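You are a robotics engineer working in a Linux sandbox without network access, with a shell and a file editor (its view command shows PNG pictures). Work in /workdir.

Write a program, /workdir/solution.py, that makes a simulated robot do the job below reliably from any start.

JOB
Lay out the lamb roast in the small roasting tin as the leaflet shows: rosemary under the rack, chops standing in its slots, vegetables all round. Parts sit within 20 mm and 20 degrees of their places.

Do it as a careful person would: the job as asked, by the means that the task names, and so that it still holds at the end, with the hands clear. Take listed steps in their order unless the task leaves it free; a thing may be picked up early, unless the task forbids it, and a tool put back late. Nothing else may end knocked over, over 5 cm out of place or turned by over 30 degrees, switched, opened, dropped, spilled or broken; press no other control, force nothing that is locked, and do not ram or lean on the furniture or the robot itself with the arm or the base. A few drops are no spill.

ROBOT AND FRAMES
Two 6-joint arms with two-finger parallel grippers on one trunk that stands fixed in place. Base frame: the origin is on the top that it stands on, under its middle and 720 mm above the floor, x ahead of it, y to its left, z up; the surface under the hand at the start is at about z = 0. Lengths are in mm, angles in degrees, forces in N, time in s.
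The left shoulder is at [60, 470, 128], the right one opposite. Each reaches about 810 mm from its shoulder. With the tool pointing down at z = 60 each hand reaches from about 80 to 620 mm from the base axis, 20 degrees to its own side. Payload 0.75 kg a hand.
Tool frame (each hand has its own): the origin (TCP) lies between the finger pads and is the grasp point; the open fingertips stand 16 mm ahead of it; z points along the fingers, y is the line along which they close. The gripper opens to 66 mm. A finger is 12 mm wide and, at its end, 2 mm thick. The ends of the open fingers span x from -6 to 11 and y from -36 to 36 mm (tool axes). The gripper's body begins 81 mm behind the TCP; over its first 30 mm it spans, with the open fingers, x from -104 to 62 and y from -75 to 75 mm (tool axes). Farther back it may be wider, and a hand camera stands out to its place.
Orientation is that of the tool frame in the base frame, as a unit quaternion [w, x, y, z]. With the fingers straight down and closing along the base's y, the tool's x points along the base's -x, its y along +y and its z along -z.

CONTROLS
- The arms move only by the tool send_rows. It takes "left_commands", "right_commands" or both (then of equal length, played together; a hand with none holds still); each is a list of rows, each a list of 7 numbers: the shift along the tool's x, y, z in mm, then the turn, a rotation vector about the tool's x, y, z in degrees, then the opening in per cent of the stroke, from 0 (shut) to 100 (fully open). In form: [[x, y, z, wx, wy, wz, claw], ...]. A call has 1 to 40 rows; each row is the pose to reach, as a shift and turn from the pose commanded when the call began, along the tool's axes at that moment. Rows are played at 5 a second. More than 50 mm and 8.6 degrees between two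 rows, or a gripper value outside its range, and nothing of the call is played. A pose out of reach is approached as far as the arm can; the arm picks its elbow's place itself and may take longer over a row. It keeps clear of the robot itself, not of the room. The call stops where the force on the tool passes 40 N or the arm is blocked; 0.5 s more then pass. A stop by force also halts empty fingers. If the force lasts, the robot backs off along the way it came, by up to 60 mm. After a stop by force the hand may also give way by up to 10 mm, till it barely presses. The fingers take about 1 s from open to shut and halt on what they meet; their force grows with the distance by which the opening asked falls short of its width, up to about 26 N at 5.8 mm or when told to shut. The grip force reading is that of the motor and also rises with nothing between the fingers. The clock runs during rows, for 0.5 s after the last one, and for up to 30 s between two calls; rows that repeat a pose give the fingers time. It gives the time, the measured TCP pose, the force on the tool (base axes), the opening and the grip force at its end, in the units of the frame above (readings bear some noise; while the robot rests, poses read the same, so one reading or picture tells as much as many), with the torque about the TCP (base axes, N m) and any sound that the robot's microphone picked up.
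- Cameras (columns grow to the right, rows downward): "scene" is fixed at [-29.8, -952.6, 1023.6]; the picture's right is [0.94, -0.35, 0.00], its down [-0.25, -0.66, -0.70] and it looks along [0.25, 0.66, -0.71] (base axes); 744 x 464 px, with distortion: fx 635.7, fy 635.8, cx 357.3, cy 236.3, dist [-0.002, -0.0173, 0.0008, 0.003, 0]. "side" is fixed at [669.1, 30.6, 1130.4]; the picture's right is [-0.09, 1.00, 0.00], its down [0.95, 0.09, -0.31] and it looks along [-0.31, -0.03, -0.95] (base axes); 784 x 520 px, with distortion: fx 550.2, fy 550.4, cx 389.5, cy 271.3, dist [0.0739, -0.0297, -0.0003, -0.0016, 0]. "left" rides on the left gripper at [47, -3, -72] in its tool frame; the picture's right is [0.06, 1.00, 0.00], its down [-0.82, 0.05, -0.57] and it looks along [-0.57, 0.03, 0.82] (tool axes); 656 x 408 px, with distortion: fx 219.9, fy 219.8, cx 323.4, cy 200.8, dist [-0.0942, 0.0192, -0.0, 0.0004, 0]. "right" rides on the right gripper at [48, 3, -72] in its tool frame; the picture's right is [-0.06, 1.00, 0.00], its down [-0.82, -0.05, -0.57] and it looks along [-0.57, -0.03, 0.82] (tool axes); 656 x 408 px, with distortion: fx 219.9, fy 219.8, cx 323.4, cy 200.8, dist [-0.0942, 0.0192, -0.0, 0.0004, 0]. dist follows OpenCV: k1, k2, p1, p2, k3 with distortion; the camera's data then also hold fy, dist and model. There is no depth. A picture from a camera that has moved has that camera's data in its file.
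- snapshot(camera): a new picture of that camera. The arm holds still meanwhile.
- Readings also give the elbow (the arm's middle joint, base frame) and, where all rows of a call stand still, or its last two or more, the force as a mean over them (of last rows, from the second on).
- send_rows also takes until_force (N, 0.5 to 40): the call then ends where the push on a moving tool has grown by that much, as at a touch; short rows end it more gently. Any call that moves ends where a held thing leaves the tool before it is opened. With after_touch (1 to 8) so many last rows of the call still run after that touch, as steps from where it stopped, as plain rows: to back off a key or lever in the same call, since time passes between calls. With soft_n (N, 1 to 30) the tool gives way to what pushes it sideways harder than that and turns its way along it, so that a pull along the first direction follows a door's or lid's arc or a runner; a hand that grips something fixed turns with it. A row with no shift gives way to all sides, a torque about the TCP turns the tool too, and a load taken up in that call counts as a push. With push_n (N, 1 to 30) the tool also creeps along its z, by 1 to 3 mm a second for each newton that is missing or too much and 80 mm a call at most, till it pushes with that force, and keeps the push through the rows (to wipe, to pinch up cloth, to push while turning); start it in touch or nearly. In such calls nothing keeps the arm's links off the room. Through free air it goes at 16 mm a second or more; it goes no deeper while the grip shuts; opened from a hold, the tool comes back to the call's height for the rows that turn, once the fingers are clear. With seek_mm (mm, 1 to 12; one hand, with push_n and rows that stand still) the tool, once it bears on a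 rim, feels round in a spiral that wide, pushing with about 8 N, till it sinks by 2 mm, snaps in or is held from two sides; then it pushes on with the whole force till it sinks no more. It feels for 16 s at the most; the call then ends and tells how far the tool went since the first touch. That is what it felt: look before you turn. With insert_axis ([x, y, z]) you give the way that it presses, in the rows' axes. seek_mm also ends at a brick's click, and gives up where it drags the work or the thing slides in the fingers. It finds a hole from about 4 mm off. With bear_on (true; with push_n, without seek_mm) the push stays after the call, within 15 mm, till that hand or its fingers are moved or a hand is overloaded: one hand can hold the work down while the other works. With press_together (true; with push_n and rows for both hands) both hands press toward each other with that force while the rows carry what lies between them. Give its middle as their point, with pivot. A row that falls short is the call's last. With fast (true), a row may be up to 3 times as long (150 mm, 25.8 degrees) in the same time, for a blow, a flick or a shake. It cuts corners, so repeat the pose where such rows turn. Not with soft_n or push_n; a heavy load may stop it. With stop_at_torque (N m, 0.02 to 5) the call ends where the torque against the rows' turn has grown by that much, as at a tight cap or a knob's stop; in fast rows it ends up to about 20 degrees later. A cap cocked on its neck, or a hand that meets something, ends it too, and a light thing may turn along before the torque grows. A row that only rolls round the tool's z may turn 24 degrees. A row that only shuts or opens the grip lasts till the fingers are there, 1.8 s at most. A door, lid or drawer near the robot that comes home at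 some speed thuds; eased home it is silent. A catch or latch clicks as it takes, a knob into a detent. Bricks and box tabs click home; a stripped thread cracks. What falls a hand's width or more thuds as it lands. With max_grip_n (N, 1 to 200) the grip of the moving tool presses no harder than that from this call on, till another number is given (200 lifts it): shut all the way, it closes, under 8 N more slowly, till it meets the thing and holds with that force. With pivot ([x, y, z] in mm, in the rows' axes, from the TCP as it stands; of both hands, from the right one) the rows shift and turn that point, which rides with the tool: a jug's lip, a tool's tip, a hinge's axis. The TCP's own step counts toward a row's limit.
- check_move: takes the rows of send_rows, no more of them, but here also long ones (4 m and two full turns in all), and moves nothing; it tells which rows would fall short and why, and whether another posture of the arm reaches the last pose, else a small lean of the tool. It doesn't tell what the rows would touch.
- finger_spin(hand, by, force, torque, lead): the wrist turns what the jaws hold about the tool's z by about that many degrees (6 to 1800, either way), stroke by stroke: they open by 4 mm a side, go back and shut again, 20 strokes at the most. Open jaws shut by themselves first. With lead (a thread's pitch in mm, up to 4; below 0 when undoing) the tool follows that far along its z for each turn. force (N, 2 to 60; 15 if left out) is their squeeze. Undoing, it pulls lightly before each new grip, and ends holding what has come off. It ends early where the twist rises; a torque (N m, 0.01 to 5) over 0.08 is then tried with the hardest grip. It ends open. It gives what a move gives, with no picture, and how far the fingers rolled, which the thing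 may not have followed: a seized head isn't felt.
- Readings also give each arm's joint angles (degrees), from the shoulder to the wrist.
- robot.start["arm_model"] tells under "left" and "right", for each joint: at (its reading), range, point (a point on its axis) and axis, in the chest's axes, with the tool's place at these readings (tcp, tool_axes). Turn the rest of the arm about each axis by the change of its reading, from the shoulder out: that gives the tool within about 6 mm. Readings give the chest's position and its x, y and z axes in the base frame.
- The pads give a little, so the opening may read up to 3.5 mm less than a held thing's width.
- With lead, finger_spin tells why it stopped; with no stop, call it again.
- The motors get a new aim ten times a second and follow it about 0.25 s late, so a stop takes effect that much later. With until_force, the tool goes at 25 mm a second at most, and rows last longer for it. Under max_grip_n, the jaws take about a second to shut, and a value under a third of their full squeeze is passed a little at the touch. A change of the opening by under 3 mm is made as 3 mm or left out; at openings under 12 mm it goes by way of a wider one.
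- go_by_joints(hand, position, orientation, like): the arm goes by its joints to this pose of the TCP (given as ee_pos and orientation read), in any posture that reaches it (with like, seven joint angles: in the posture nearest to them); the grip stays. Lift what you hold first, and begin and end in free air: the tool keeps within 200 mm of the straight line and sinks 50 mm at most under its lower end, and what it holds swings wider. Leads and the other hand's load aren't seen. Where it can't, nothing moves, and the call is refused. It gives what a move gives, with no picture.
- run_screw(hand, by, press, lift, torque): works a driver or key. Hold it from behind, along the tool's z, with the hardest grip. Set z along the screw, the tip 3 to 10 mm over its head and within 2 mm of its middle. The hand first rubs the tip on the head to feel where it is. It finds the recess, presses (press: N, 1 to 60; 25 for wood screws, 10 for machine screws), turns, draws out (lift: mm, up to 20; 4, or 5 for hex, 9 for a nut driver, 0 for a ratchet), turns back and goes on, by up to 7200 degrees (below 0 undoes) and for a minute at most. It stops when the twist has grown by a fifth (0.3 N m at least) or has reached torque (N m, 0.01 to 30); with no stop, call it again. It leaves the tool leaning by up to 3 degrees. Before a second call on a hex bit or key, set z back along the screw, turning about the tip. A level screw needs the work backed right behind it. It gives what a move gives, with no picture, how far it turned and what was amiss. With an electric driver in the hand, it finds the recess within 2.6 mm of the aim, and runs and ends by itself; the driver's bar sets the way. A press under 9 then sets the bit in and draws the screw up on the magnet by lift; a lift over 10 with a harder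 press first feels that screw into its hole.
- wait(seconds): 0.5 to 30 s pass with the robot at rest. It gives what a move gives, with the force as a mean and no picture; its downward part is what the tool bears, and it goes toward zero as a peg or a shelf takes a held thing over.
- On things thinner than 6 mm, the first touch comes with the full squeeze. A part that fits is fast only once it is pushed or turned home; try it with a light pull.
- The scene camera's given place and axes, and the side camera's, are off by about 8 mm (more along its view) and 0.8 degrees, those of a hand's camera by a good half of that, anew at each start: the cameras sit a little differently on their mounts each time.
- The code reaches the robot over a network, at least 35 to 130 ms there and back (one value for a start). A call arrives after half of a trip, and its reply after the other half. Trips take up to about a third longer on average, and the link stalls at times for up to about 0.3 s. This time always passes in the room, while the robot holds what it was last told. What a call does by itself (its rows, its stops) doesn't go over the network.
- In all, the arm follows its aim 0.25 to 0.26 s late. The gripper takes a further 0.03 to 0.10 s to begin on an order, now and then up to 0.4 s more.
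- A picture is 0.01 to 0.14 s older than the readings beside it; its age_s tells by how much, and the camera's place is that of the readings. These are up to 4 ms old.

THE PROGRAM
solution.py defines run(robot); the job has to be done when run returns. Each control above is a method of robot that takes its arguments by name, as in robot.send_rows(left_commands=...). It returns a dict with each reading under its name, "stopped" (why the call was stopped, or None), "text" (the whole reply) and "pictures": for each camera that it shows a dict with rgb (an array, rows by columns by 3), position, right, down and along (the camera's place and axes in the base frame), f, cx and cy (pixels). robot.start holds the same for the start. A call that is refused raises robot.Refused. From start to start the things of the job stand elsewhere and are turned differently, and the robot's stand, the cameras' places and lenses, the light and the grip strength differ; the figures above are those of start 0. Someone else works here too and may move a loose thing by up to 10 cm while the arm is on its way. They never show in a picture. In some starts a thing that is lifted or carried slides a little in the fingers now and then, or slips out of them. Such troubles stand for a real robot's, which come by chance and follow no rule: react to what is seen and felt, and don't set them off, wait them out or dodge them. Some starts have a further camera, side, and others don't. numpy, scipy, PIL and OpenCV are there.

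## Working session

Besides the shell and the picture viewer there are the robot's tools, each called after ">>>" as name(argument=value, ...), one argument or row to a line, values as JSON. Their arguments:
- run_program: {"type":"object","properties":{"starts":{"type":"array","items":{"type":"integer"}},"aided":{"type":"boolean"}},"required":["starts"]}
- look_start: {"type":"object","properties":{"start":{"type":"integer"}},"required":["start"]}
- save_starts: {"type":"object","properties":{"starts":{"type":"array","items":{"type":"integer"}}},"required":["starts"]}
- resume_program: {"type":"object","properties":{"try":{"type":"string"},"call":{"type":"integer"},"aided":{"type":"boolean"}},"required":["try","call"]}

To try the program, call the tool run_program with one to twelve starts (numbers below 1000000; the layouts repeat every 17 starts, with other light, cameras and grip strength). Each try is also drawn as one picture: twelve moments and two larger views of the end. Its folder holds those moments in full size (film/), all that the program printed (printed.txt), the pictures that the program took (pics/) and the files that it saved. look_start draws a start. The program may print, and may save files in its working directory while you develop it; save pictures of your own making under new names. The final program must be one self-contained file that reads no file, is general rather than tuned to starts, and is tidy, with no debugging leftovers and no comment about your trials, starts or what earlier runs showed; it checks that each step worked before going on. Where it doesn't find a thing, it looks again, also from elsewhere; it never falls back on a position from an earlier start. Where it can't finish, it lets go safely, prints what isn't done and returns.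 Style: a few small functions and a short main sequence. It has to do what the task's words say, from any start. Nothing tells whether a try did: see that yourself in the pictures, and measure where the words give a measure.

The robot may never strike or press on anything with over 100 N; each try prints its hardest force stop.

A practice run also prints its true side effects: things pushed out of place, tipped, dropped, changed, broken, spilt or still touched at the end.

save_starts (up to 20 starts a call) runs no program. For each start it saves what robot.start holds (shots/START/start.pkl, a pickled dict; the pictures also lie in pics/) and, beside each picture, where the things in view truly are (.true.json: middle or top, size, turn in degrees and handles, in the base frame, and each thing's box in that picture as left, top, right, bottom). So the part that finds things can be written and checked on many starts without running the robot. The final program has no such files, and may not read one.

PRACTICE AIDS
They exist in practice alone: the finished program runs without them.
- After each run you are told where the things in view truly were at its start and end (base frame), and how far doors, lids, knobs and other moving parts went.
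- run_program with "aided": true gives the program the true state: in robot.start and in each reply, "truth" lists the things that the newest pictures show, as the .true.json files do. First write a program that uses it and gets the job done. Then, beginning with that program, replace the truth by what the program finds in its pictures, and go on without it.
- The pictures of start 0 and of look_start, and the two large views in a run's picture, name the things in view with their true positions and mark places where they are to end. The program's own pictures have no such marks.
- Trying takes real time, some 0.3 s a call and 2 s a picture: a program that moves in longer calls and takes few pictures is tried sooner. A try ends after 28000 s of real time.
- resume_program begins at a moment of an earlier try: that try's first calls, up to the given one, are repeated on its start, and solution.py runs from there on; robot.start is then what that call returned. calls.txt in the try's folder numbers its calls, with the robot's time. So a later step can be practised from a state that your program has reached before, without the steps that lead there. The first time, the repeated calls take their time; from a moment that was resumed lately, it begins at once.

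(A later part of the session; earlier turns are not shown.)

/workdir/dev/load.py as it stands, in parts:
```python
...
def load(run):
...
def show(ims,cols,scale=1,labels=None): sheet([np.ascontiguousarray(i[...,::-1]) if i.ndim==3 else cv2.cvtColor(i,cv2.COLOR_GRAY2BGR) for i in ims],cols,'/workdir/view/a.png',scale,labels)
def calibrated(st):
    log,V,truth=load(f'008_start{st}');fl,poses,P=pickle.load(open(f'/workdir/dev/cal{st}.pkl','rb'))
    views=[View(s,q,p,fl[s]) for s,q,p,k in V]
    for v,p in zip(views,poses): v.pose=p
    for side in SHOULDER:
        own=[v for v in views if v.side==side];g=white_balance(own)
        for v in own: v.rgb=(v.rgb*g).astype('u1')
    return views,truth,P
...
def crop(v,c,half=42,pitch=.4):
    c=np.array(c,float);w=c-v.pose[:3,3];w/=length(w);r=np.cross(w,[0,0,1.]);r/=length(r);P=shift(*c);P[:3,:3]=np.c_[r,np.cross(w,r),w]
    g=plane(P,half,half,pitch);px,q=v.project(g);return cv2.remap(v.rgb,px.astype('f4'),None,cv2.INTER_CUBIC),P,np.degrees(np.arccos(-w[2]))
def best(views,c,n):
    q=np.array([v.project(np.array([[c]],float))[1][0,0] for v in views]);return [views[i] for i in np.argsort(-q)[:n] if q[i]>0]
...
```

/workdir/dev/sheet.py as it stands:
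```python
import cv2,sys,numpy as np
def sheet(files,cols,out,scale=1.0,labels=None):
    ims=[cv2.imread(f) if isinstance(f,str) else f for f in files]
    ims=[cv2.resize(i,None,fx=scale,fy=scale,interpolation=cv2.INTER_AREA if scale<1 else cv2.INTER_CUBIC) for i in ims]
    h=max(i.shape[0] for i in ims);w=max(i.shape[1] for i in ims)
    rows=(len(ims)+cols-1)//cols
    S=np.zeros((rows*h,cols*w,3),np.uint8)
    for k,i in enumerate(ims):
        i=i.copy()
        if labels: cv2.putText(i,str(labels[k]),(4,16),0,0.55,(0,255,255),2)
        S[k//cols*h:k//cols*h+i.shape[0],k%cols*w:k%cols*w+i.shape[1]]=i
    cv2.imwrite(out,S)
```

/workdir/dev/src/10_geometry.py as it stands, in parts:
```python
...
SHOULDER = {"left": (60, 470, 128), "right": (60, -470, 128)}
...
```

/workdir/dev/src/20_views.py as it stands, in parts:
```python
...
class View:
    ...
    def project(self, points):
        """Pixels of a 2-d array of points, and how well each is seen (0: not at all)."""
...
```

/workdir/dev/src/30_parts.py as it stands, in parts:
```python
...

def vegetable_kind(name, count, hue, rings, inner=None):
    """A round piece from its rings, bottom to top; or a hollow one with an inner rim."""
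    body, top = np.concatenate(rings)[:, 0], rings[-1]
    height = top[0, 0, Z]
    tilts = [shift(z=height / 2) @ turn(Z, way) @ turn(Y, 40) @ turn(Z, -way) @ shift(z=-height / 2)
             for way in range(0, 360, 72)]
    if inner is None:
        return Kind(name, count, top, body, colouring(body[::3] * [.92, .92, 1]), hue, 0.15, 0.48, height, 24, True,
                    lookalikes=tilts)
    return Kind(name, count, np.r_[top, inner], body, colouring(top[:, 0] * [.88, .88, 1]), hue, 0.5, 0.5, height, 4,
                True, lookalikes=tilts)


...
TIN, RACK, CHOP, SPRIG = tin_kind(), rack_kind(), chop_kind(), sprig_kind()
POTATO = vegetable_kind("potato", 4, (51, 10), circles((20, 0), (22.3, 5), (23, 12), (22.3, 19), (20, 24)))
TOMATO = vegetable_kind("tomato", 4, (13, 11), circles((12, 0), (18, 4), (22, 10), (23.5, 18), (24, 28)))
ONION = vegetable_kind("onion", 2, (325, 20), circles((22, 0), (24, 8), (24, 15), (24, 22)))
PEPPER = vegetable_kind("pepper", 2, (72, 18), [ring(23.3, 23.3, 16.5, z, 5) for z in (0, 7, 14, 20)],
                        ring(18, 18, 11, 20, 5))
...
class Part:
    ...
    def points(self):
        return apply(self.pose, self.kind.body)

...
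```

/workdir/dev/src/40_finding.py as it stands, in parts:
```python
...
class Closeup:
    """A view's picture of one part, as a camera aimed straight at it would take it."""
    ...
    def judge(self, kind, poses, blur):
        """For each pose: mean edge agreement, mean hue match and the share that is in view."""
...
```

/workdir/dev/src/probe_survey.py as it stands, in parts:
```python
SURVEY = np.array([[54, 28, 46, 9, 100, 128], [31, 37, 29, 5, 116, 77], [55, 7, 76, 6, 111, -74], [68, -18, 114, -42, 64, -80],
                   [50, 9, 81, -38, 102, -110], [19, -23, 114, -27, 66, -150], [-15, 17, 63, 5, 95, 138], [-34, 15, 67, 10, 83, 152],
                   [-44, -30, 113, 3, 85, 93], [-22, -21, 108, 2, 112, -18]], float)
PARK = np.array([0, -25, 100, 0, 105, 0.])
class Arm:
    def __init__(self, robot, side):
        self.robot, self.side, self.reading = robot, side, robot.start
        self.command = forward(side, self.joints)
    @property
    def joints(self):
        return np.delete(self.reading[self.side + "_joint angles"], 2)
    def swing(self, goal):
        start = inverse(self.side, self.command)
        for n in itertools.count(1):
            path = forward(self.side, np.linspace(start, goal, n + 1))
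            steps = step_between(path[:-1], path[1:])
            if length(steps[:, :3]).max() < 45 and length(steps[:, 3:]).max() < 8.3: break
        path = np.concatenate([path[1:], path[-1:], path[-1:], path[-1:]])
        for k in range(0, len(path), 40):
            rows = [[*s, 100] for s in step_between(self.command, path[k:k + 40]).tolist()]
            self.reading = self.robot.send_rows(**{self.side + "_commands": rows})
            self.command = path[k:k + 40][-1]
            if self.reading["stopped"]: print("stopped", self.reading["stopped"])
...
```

```bash
cd /workdir/dev; cat > t.py <<'E'
exec(open('load.py').read())
K={k.name:k for k in KINDS};ims=[];lab=[]
for st,nm in ((13,'potato'),(5,'tomato')):
    views,truth,P=calibrated(st);C=[t['centre'] for t in truth if nm in t['name']]
    if st==5: C=C[1:]+[p[:3,3]+[0,0,14] for n,p,b in pickle.load(open('parts5.pkl','rb')) if n=='tomato' and b<.6]
    for c in C:
        B=best(views,c,7)
        for v in B:
            im,_,a=crop(v,c,36,.5);ims.append(im);h=cv2.cvtColor(cv2.GaussianBlur(im,(0,0),2).astype('f4'),cv2.COLOR_RGB2HSV);m=(h[...,1]>.1)&((h[...,0]<100)|(h[...,0]>290));lab.append(f'{a:.0f} h{np.median(h[m][:,0]):.0f} s{np.percentile(h[m][:,1],90) if m.any() else 0:.2f}')
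        while len(ims)%7: ims.append(ims[-1]*0);lab.append('')
show(ims,7,1.1,lab)
E
python t.py 2>/dev/null
```

```text
(no output)
```

View /workdir/view/a.png

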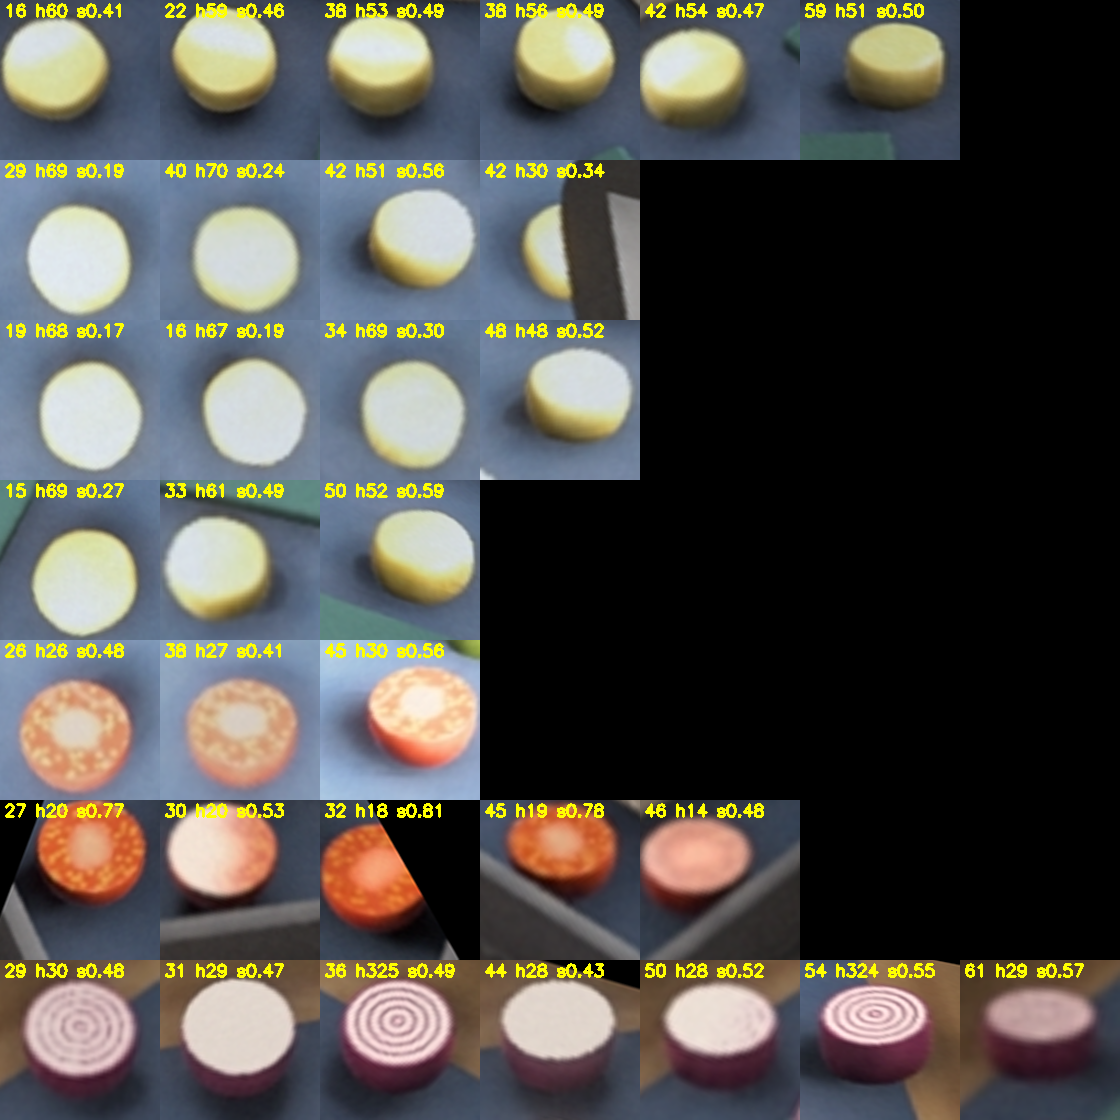

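```bash
cd /workdir/dev; sed -i 's/hue, 0.15, 0.48, height/hue, 0.3, 0.48, height/; s/4, (51, 10), circles/4, (58, 18), circles/; s/4, (13, 11), circles/4, (14, 13), circles/; s/^KINDS = .*/KINDS = TIN, CHOP, PEPPER, ONION, POTATO, TOMATO, SPRIG, RACK/' src/30_parts.py
cat >> t_find.py <<'E'
    M={}
    for p in parts:
      if p.kind.symmetry==24:
        q=[v.project(p.points[None])[1].mean() for v in views];vs=[views[k] for k in np.argsort(q)[::-1][:6] if q[k]>.03]
        for k in (ONION,POTATO,TOMATO):
            e,c,s=sum(C.weight*C.judge(p.kind,p.pose[None],.7) for C in [Closeup(v,k,p.middle,42) for v in vs]);M.setdefault((p.kind.name[0],k.name[0]),[]).append(float(c[0]/s[0]))
    print('     ',' '.join(f'{a}{b} {min(v) if a==b else max(v):.2f}' for (a,b),v in M.items()))
E
python t_find.py 0 2 4 5 6 7 8 1 > c1.txt 2>&1 & python t_find.py 9 10 11 12 14 15 16 3 13 > c2.txt 2>&1; wait; cat c1.txt c2.txt | grep -E '!!|oo |\?' | sed 's/ med.*//'
```

```text
      oo 0.37 op 0.00 ot 0.00 po 0.00 pp 0.38 pt 0.00 to 0.13 tp 0.08 tt 0.37
      oo 0.59 op 0.00 ot 0.08 po 0.00 pp 0.74 pt 0.01 to 0.08 tp 0.02 tt 0.92
      oo 0.67 op 0.00 ot 0.02 po 0.00 pp 0.76 pt 0.00 to 0.07 tp 0.02 tt 0.95
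5 t48 tin 0.66/0.00 cho 0.46/0.00 pep 0.61/0.00 oni 0.71/0.00 pot 0.64/0.36!! tom 0.75/0.00 spr 0.24/0.00 rac 0.25/0.00
    tin[7 4 0]1 sprig[ 6 -1  0]-1 sprig[5 7 0]-0 rack[0 9 2]0 ?potato[8 1 2] tilt 13/0 ?potato[ 271 -115    0] tilt 7/0
      oo 0.47 op 0.00 ot 0.17 po 0.00 pp 0.44 pt 0.04 to 0.12 tp 0.06 tt 0.64
    tin[8 2 1]0 sprig[9 2 2]-1 sprig[6 0 1]1 rack[ 8  4 -2]0 ?potato[8 2 3] tilt 12/0
      oo 0.58 op 0.00 ot 0.08 po 0.00 pp 0.69 pt 0.03 to 0.05 tp 0.06 tt 0.92
      oo 0.48 op 0.00 ot 0.09 po 0.00 pp 0.49 pt 0.00 to 0.08 tp 0.28 tt 0.67
    tin[ 5 -1 -4]0 sprig[ 4 -2 -3]-2 sprig[ 5 -4 -1]-1 rack[ 3 -2 -5]-0 ?potato[ 5  0 -1] tilt 13/0
      oo 0.50 op 0.00 ot 0.13 po 0.00 pp 0.84 pt 0.00 to 0.09 tp 0.02 tt 0.68
      oo 0.57 op 0.00 ot 0.03 po 0.00 pp 0.50 pt 0.03 to 0.11 tp 0.03 tt 0.93
    tin[ 4  1 -1]1 sprig[2 6 0]1 sprig[ 0  0 -1]-1 rack[-1  4 -2]0 ?potato[7 2 1] tilt 12/0
      oo 0.51 op 0.00 ot 0.14 po 0.00 pp 0.53 pt 0.03 to 0.12 tp 0.01 tt 0.74
      oo 0.64 op 0.00 ot 0.03 po 0.00 pp 0.66 pt 0.00 to 0.07 tp 0.02 tt 0.93
      oo 0.60 op 0.00 ot 0.11 po 0.00 pp 0.54 pt 0.01 to 0.04 tp 0.01 tt 0.97
      oo 0.59 op 0.00 ot 0.15 po 0.00 pp 0.64 pt 0.03 to 0.08 tp 0.03 tt 0.96
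      oo 0.47 op 0.00 ot 0.06 po 0.00 pp 0.35 pt 0.00 to 0.13 tp 0.11 tt 0.49
    tin[ 0  2 -2]0 sprig[-4  5  0]2 sprig[-2  0  0]-1 rack[-3  6 -4]1 ?potato[ 4  2 -1] tilt 13/0
      oo 0.42 op 0.00 ot 0.01 po 0.00 pp 0.65 pt 0.01 to 0.08 tp 0.01 tt 0.95
      oo 0.48 op 0.00 ot 0.08 po 0.00 pp 0.66 pt 0.00 to 0.07 tp 0.03 tt 0.87
      oo 0.43 op 0.00 ot 0.13 po 0.00 pp 0.81 pt 0.00 to 0.11 tp 0.01 tt 0.87
13 t45 tin 0.55/0.00 cho 0.56/0.00 pep 0.71/0.00 oni 0.70/0.00 pot 0.68/0.28!! tom 0.69/0.00 spr 0.30/0.00 rac 0.28/0.00
    tin[ 5  5 -1]1 sprig[1 2 1]-0 sprig[ 2  4 -1]-0 rack[-2  8 -3]0 ?potato[236  66   1] tilt 10/0 ?potato[185 -11   1] tilt 10/0
      oo 0.54 op 0.00 ot 0.16 po 0.00 pp 0.49 pt 0.00 to 0.12 tp 0.03 tt 0.86
```

```bash
cd /workdir/dev; python - <<'E'
s=open('src/30_parts.py').read()
s=s.replace("def vegetable_kind(name, count, hue, rings, inner=None):","def vegetable_kind(name, count, hue, share, rings, inner=None):").replace("hue, 0.3, 0.48, height","hue, share, 0.48, height").replace("hue, 0.5, 0.5, height","hue, share, 0.5, height")
s=s.replace("(58, 18), circles","(58, 18), 0.15, circles").replace("(14, 13), circles","(14, 13), 0.3, circles").replace("(325, 20), circles","(325, 20), 0.3, circles").replace("(72, 18), [ring","(72, 18), 0.5, [ring")
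s=s.replace("ONION, POTATO, TOMATO, SPRIG","ONION, TOMATO, POTATO, SPRIG")
open('src/30_parts.py','w').write(s)
E
cat > t.py <<'E'
exec(open('load.py').read())
np.set_printoptions(precision=2)
src=open('src/probe_survey.py').read();exec(src[:src.index('class Arm')])
for st in (0,1,2,3,5,8):
    log,V,truth=load(f'008_start{st}')
    for side in SHOULDER:
        Q=np.array([q for s,q,p,k in V if s==side]);lag=(SURVEY-Q)[1:];d=np.diff(SURVEY,axis=0);out=[]
        for j in range(6):
            m=abs(d[:,j])>2.5;A=np.c_[np.ones(m.sum()),np.sign(d[m,j])];c=np.linalg.lstsq(A,lag[m,j],rcond=None)[0];out.append((*c,np.std(lag[m,j]-A@c)))
        print(st,side[0],'bias',np.array(out)[:,0],'fric',np.array(out)[:,1],'res',np.array(out)[:,2])
print(np.c_[d,lag])
E
python t.py
```

```text
0 l bias [ 0.42 -0.05 -0.45 -0.67  0.14  0.38] fric [-0.08  0.38  0.43 -0.    0.19  0.28] res [0.52 0.37 0.21 0.64 0.31 0.58]
0 r bias [ 0.5  -0.11 -0.36 -0.88  0.15  0.54] fric [-0.1   0.31  0.28 -0.02  0.15  0.36] res [0.6  0.33 0.29 0.66 0.17 0.65]
1 l bias [ 0.56  0.08 -0.61 -0.77  0.25  0.58] fric [-0.13  0.45  0.51 -0.1   0.32  0.38] res [0.54 0.35 0.37 0.57 0.27 0.56]
1 r bias [ 0.29 -0.55  0.38 -0.44 -0.29  0.25] fric [-0.03 -0.   -0.47 -0.04 -0.21  0.25] res [0.5  0.85 1.69 0.48 0.91 0.54]
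2 l bias [ 0.06 -0.19 -0.24  0.24 -0.05  0.06] fric [0.01 0.54 0.56 0.04 0.45 0.29] res [0.44 0.32 0.33 0.6  0.21 0.33]
2 r bias [ 0.09 -0.47  0.01 -0.08 -0.21  0.02] fric [0.01 0.4  0.31 0.08 0.24 0.28] res [0.33 0.27 0.23 0.41 0.1  0.32]
3 l bias [ 0.57 -0.09 -0.65 -0.8   0.37  0.62] fric [-0.17  0.51  0.23 -0.03  0.05  0.38] res [0.76 0.3  0.65 0.7  0.44 0.74]
3 r bias [ 0.45 -0.01 -0.34 -0.54  0.18  0.36] fric [-0.12  0.36  0.28 -0.04  0.15  0.14] res [0.63 0.24 0.41 0.68 0.23 0.66]
5 l bias [ 0.4  -0.25 -0.07 -0.62 -0.16  0.45] fric [-0.13  0.35  0.18 -0.05  0.21  0.3 ] res [0.5  0.27 0.39 0.55 0.3  0.53]
5 r bias [ 0.33 -0.14 -0.05 -0.52 -0.1   0.42] fric [-0.07  0.21  0.03  0.02  0.03  0.43] res [0.51 0.31 1.   0.55 0.49 0.41]
8 l bias [ 0.52  0.18 -0.78 -0.68  0.33  0.41] fric [-0.05  0.45  0.54 -0.02  0.35  0.29] res [0.7  0.46 0.6  0.6  0.32 0.67]
8 r bias [ 0.38 -0.29 -0.27 -0.59  0.03  0.31] fric [-0.07  0.54  0.41  0.11  0.25  0.19] res [0.57 0.23 0.36 0.5  0.22 0.61]
[[ -23.     9.   -17.    -4.    16.   -51.     0.3    0.5   -0.9   -0.4    0.4   -0.1]
 [  24.   -30.    47.     1.    -5.  -151.     0.    -1.2    0.7    0.3   -0.2   -0.3]
 [  13.   -25.    38.   -48.   -47.    -6.    -0.1   -0.6    0.5   -0.1   -0.7   -0.4]
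 [ -18.    27.   -33.     4.    38.   -30.    -0.1    0.4   -0.4    0.     0.3   -0.2]
 [ -31.   -32.    33.    11.   -36.   -40.    -0.2   -0.7    0.2   -0.3    0.1   -0.5]
 [ -34.    40.   -51.    32.    29.   288.     0.4   -0.1   -0.5   -0.7    0.2    0.4]
 [ -19.    -2.     4.     5.   -12.    14.     0.7   -1.7   -0.4   -0.9   -0.1    0.6]
 [ -10.   -45.    46.    -7.     2.   -59.     1.6   -0.8   -0.3   -1.6    0.2    1.5]
 [  22.     9.    -5.    -1.    27.  -111.     1.     0.2   -0.9   -0.7    0.2    0.8]]
```

```bash
cd /workdir; ls; ls dev dev/src; wc -l dev/src/*
```

```text
dev
pics
runs
shots
solution.py
start0
view
dev:
ba.py
ba2.py
ba3.py
ba4.py
build.py
c1.txt
c2.txt
cal0.pkl
cal1.pkl
cal10.pkl
cal11.pkl
cal12.pkl
cal13.pkl
cal14.pkl
cal15.pkl
cal16.pkl
cal2.pkl
cal3.pkl
cal4.pkl
cal5.pkl
cal6.pkl
cal7.pkl
cal8.pkl
cal9.pkl
cam.py
d1.txt
d2.txt
data.py
design.py
dev
free0.pkl
free12.pkl
free9.pkl
hand.py
kin.py
leaf.py
leaf_ims.pkl
load.py
model0.pkl
model12.pkl
model9.pkl
parts0.pkl
parts1.pkl
parts10.pkl
parts11.pkl
parts12.pkl
parts13.pkl
parts14.pkl
parts15.pkl
parts16.pkl
parts2.pkl
parts3.pkl
parts4.pkl
parts5.pkl
parts6.pkl
parts7.pkl
parts8.pkl
parts9.pkl
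probe_head.py
runs
sheet.py
src
t.py
t_cal.py
t_find.py
tracks.py
tracks0.pkl
tracks12.pkl
tracks9.pkl

dev/src:
10_geometry.py
20_views.py
30_parts.py
40_finding.py
debug.py
probe_survey.py
   84 dev/src/10_geometry.py
  141 dev/src/20_views.py
  129 dev/src/30_parts.py
  167 dev/src/40_finding.py
   20 dev/src/debug.py
   30 dev/src/probe_survey.py
  571 total
```

```bash
cd /workdir/dev; cat src/10_geometry.py src/20_views.py
```

```text
"""Lay out the lamb roast in the roasting tin as the leaflet shows.

The hand cameras survey the table, which also calibrates the arms. Each part is then found by
its outline, carried to its place and checked there. Lengths are in mm, angles in degrees, and
a pose is a 4 x 4 matrix.
"""
import itertools
from dataclasses import dataclass, field

import cv2
import numpy as np
from scipy import ndimage, optimize, sparse
from scipy.spatial import cKDTree
from scipy.spatial.transform import Rotation

# ---------------------------------------------------------------- poses and kinematics

X, Y, Z = range(3)
SHOULDER = {"left": (60, 470, 128), "right": (60, -470, 128)}
MIRROR = {"left": np.array([-1, 1, 1, -1, 1, -1]), "right": np.ones(6)}
UPPER_ARM, FOREARM, HAND = (60, 300), 300, 199.7
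LOWEST = np.array([-110, -60, 15, -115, 15, -168])
HIGHEST = np.array([110, 68, 160, 115, 122, 168])


def turn(axis, degrees):
    angle = np.radians(degrees)
    i, j = (axis + 1) % 3, (axis + 2) % 3
    pose = np.tile(np.eye(4), np.shape(angle) + (1, 1))
    pose[..., i, i] = pose[..., j, j] = np.cos(angle)
    pose[..., j, i], pose[..., i, j] = np.sin(angle), -np.sin(angle)
    return pose


def shift(x=0, y=0, z=0):
    step = np.stack(np.broadcast_arrays(x, y, z), -1)
    pose = np.tile(np.eye(4), step.shape[:-1] + (1, 1))
    pose[..., :3, 3] = step
    return pose


def nudge(step):
    """The poses that shift by step[:3] and turn by the rotation vector step[3:]."""
    pose = shift(*step[..., :3].T)
    pose[..., :3, :3] = Rotation.from_rotvec(step[..., 3:], degrees=True).as_matrix()
    return pose


def step_between(start, end):
    """Shift and rotation vector from one pose to another, in the axes of the first."""
    change = np.linalg.inv(start) @ end
    rotation = Rotation.from_matrix(change[..., :3, :3]).as_rotvec(degrees=True)
    return np.concatenate([change[..., :3, 3], rotation], -1)


def apply(pose, points):
    return points @ np.swapaxes(pose[..., :3, :3], -1, -2) + pose[..., None, :3, 3]


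def length(vectors):
    return np.linalg.norm(vectors, axis=-1)


def forward(side, joints):
    """Tool pose for the six joint angles."""
    q = np.moveaxis(joints * MIRROR[side], -1, 0)
    elbow = shift(*SHOULDER[side]) @ turn(Z, q[0]) @ turn(Y, q[1]) @ shift(UPPER_ARM[0], 0, UPPER_ARM[1])
    wrist = elbow @ turn(Y, q[2]) @ shift(z=FOREARM)
    return wrist @ turn(Z, q[3]) @ turn(Y, q[4]) @ turn(Z, q[5]) @ shift(z=HAND)


def inverse(side, pose):
    """Joint angles for a tool pose; out of reach, the elbow comes out straight, past its limit."""
    x, y, z = np.moveaxis(pose[..., :3, 3] - HAND * pose[..., :3, Z] - SHOULDER[side], -1, 0)
    upper, crook = np.hypot(*UPPER_ARM), np.arctan2(*UPPER_ARM)
    bend = np.arccos(np.clip((x * x + y * y + z * z - upper ** 2 - FOREARM ** 2) / (2 * upper * FOREARM), -1, 1))
    rise = np.arctan2(np.hypot(x, y), z) - np.arctan2(FOREARM * np.sin(bend), upper + FOREARM * np.cos(bend))
    arm = np.degrees([np.arctan2(y, x), rise - crook, bend + crook])
    rest = turn(Y, -arm[1] - arm[2]) @ turn(Z, -arm[0]) @ pose
    wrist = np.degrees([np.arctan2(rest[..., 1, 2], rest[..., 0, 2]), np.arccos(np.clip(rest[..., 2, 2], -1, 1)),
                        np.arctan2(rest[..., 2, 1], -rest[..., 2, 0])])
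    return np.stack([*arm, *wrist], -1) * MIRROR[side]


# ---------------------------------------------------------------- pictures and calibration

FINGERS_IN_PICTURE = [[(0, 180), (130, 165), (250, 135), (268, 175), (190, 408), (0, 408)],
                      [(656, 180), (530, 165), (395, 135), (378, 175), (455, 408), (656, 408)]]
CLEAR = cv2.fillPoly(np.ones((408, 656), np.uint8), np.array(FINGERS_IN_PICTURE), 0)
FINGER_COLOUR = np.array([1.03, 1, 0.97])
LEAFLET = shift(x=590) @ turn(Y, -50)
ARM_SPREAD = [2.5, .5, .5, 4, 2.5, 3.5, 4, 4, 4, .4, .4, .4, 3, 3, 3]
JOINT_PLAY = 0.08


def plane(pose, half_x, half_y, pitch=1.0):
    """A grid of points round a pose, in its x-y plane; columns run along x and rows along y."""
    x, y = np.meshgrid(np.arange(-half_x, half_x + pitch / 2, pitch), np.arange(-half_y, half_y + pitch / 2, pitch))
    return pose[:3, 3] + x[..., None] * pose[:3, X] + y[..., None] * pose[:3, Y]


def lookup(image, pixels):
    return cv2.remap(image, pixels.astype(np.float32), None, cv2.INTER_LINEAR)


def solve(errors, spread, widths):
    """Robust least squares with a prior spread per unknown; errors beyond a width count less."""
    unknowns, unit = np.zeros(len(spread)), np.eye(len(spread))
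    for width in widths:
        error = errors(unknowns * spread)
        slope = np.stack([(errors((unknowns + 1e-3 * row) * spread) - error) / 1e-3 for row in unit])
        weight = 1 / (width ** 2 + error ** 2)
        unknowns -= np.linalg.solve(slope * weight @ slope.T + unit, slope @ (weight * error) + unknowns)
    return unknowns * spread


def true_tool(side, joints, flaws):
    """The tool's pose given an arm's flaws: six joint offsets, the camera's seat, the base's shift."""
    return shift(*flaws[12:]) @ forward(side, joints + flaws[:6])


class View:
    """A hand camera's picture and the pose from which it was taken."""

    def __init__(self, side, joints, picture, flaws):
        self.side, self.joints, self.rgb = side, joints, picture["rgb"]
        self.focus, self.centre = np.array([picture["f"], picture["fy"]]), np.array([picture["cx"], picture["cy"]])
        self.dist = np.array(picture["dist"], float)
        told = shift(*picture["position"])
        told[:3, :3] = Rotation.from_matrix(np.transpose([picture[k] for k in ("right", "down", "along")])).as_matrix()
        self.seat = np.linalg.inv(forward(side, joints)) @ told
        self.pose = true_tool(side, joints, flaws) @ nudge(flaws[6:12]) @ self.seat

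    def project(self, points):
        """Pixels of a 2-d array of points, and how well each is seen (0: not at all)."""
        local = (points - self.pose[:3, 3]) @ self.pose[:3, :3]
        distance = length(local)
        flat = local[..., :2] / np.maximum(local[..., 2], 0.4 * distance)[..., None]
        radius = (flat ** 2).sum(-1, keepdims=True)
        pixels = flat * (1 + self.dist[0] * radius + self.dist[1] * radius ** 2) * self.focus + self.centre
        seen = (lookup(CLEAR, pixels) > 0) & (local[..., 2] > 0.4 * distance)
        steepness = (self.pose[Z, 3] - points[..., Z]) / distance
        return pixels, seen * np.clip(steepness / 0.3 - 1.2, 0, 1) * (300 / distance) ** 2


def white_balance(views):
    """Gains that take a camera's colour cast away, judged by the grey fingers in its pictures."""
    fingers = np.concatenate([view.rgb[CLEAR == 0][::20] + 1.0 for view in views])
    gains = FINGER_COLOUR / np.median(fingers / fingers.mean(1, keepdims=True), 0)
    return gains / gains.max()


def features(view):
    """SIFT features on the table and the leaflet, each seen as from straight above: points, descriptors."""
    grey = cv2.createCLAHE(2.0, (4, 4)).apply(cv2.cvtColor(view.rgb, cv2.COLOR_RGB2GRAY))
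    sift = cv2.SIFT_create(1200, contrastThreshold=0.02, enable_precise_upscale=True)
    points, descriptors = np.zeros((0, 3)), np.zeros((0, 128), np.float32)
    table = shift(330, view.pose[Y, 3], 10)
    for pose, grid in (table, plane(table, 330, 450)), (LEAFLET, plane(LEAFLET @ shift(150, -70), 150, 350)):
        pixels, quality = view.project(grid)
        mask = cv2.erode((quality > 0.1).astype(np.uint8), np.ones((11, 11)))
        keys, found = sift.detectAndCompute(lookup(grey, pixels), mask)
        if keys:
            small = np.array([key.size < 22 for key in keys])
            points = np.r_[points, grid[0, 0] + cv2.KeyPoint_convert(keys)[small] @ pose[:3, :2].T]
            descriptors = np.r_[descriptors, np.sqrt(found / found.sum(1, keepdims=True))[small]]
    return points, descriptors


def match_features(views):
    """Pairs of view numbers, and the two rays (in the cameras' axes) of each feature seen in both."""
    found = [features(view) for view in views]
    pairs, rays = [], []
    for i, j in itertools.combinations(range(len(views)), 2):
        (points_i, codes_i), (points_j, codes_j) = found[i], found[j]
        if min(len(points_i), len(points_j)) < 8:
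            continue
        unlike = np.where(length(points_i[:, None] - points_j) < 110, 2 - 2 * codes_i @ codes_j.T, 2)
        best, (first, second) = unlike.argmin(1), np.partition(unlike, 1, 1)[:, :2].T
        good = (first < np.minimum(0.6 * second, 0.22)) & (unlike.argmin(0)[best] == np.arange(len(best)))
        ends = np.stack([points_i[good], points_j[best[good]]], 1)
        move = ends[:, 0] - ends[:, 1]
        ends = ends[(length(move[:, None] - move) < 20).sum(1) >= 4][:150]
        pairs += [(i, j)] * len(ends)
        rays.append(np.stack([apply(np.linalg.inv(views[k].pose), ends[:, n]) for n, k in enumerate((i, j))], 1))
    rays = np.concatenate(rays)
    return np.array(pairs), rays / length(rays)[..., None]


def cross_rays(poses, pairs, rays):
    """Where each pair of rays comes closest, and by how many pixels it misses."""
    origin, way = poses[pairs][..., :3, 3], np.einsum("npij,npj->npi", poses[pairs][..., :3, :3], rays)
    base, normal = origin[:, 1] - origin[:, 0], np.cross(way[:, 0], way[:, 1])
    leverage = np.hypot(length(np.cross(base, way[:, 0])), length(np.cross(base, way[:, 1])))
    depth = (np.cross(base, way[:, 1]) * normal).sum(1) / (normal ** 2).sum(1)
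    return origin[:, 0] + depth[:, None] * way[:, 0], 250 * (base * normal).sum(1) / leverage


def calibrate(views):
    """Find the arms' flaws that make the views agree; corrects the views and returns the flaws."""
    pairs, rays = match_features(views)
    joints, seats = np.array([view.joints for view in views]), np.array([view.seat for view in views])

    def poses(unknowns):
        play = np.resize(unknowns[30:], joints.shape)
        result = np.empty_like(seats)
        for side, flaws in zip(SHOULDER, unknowns[:30].reshape(2, -1)):
            own = np.array([view.side == side for view in views])
            result[own] = true_tool(side, (joints + play)[own], flaws) @ nudge(flaws[6:12]) @ seats[own]
        return result

    def errors(unknowns):
        points, misses = cross_rays(poses(unknowns), pairs, rays)
        return misses

    rough = solve(errors, np.tile(ARM_SPREAD, 2), np.geomspace(20, 1, 12))
    spread = np.r_[np.tile(ARM_SPREAD, 2), np.full(joints.size, JOINT_PLAY)]
    rough = np.r_[rough, np.zeros(joints.size)]
    unknowns = rough + solve(lambda change: errors(rough + change), spread, [1, .7, .5, .5])
    for view, pose in zip(views, poses(unknowns)):
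        view.pose = pose
    global DBG; DBG = cross_rays(poses(unknowns), pairs, rays), pairs
    return dict(zip(SHOULDER, unknowns[:30].reshape(2, -1)))
```

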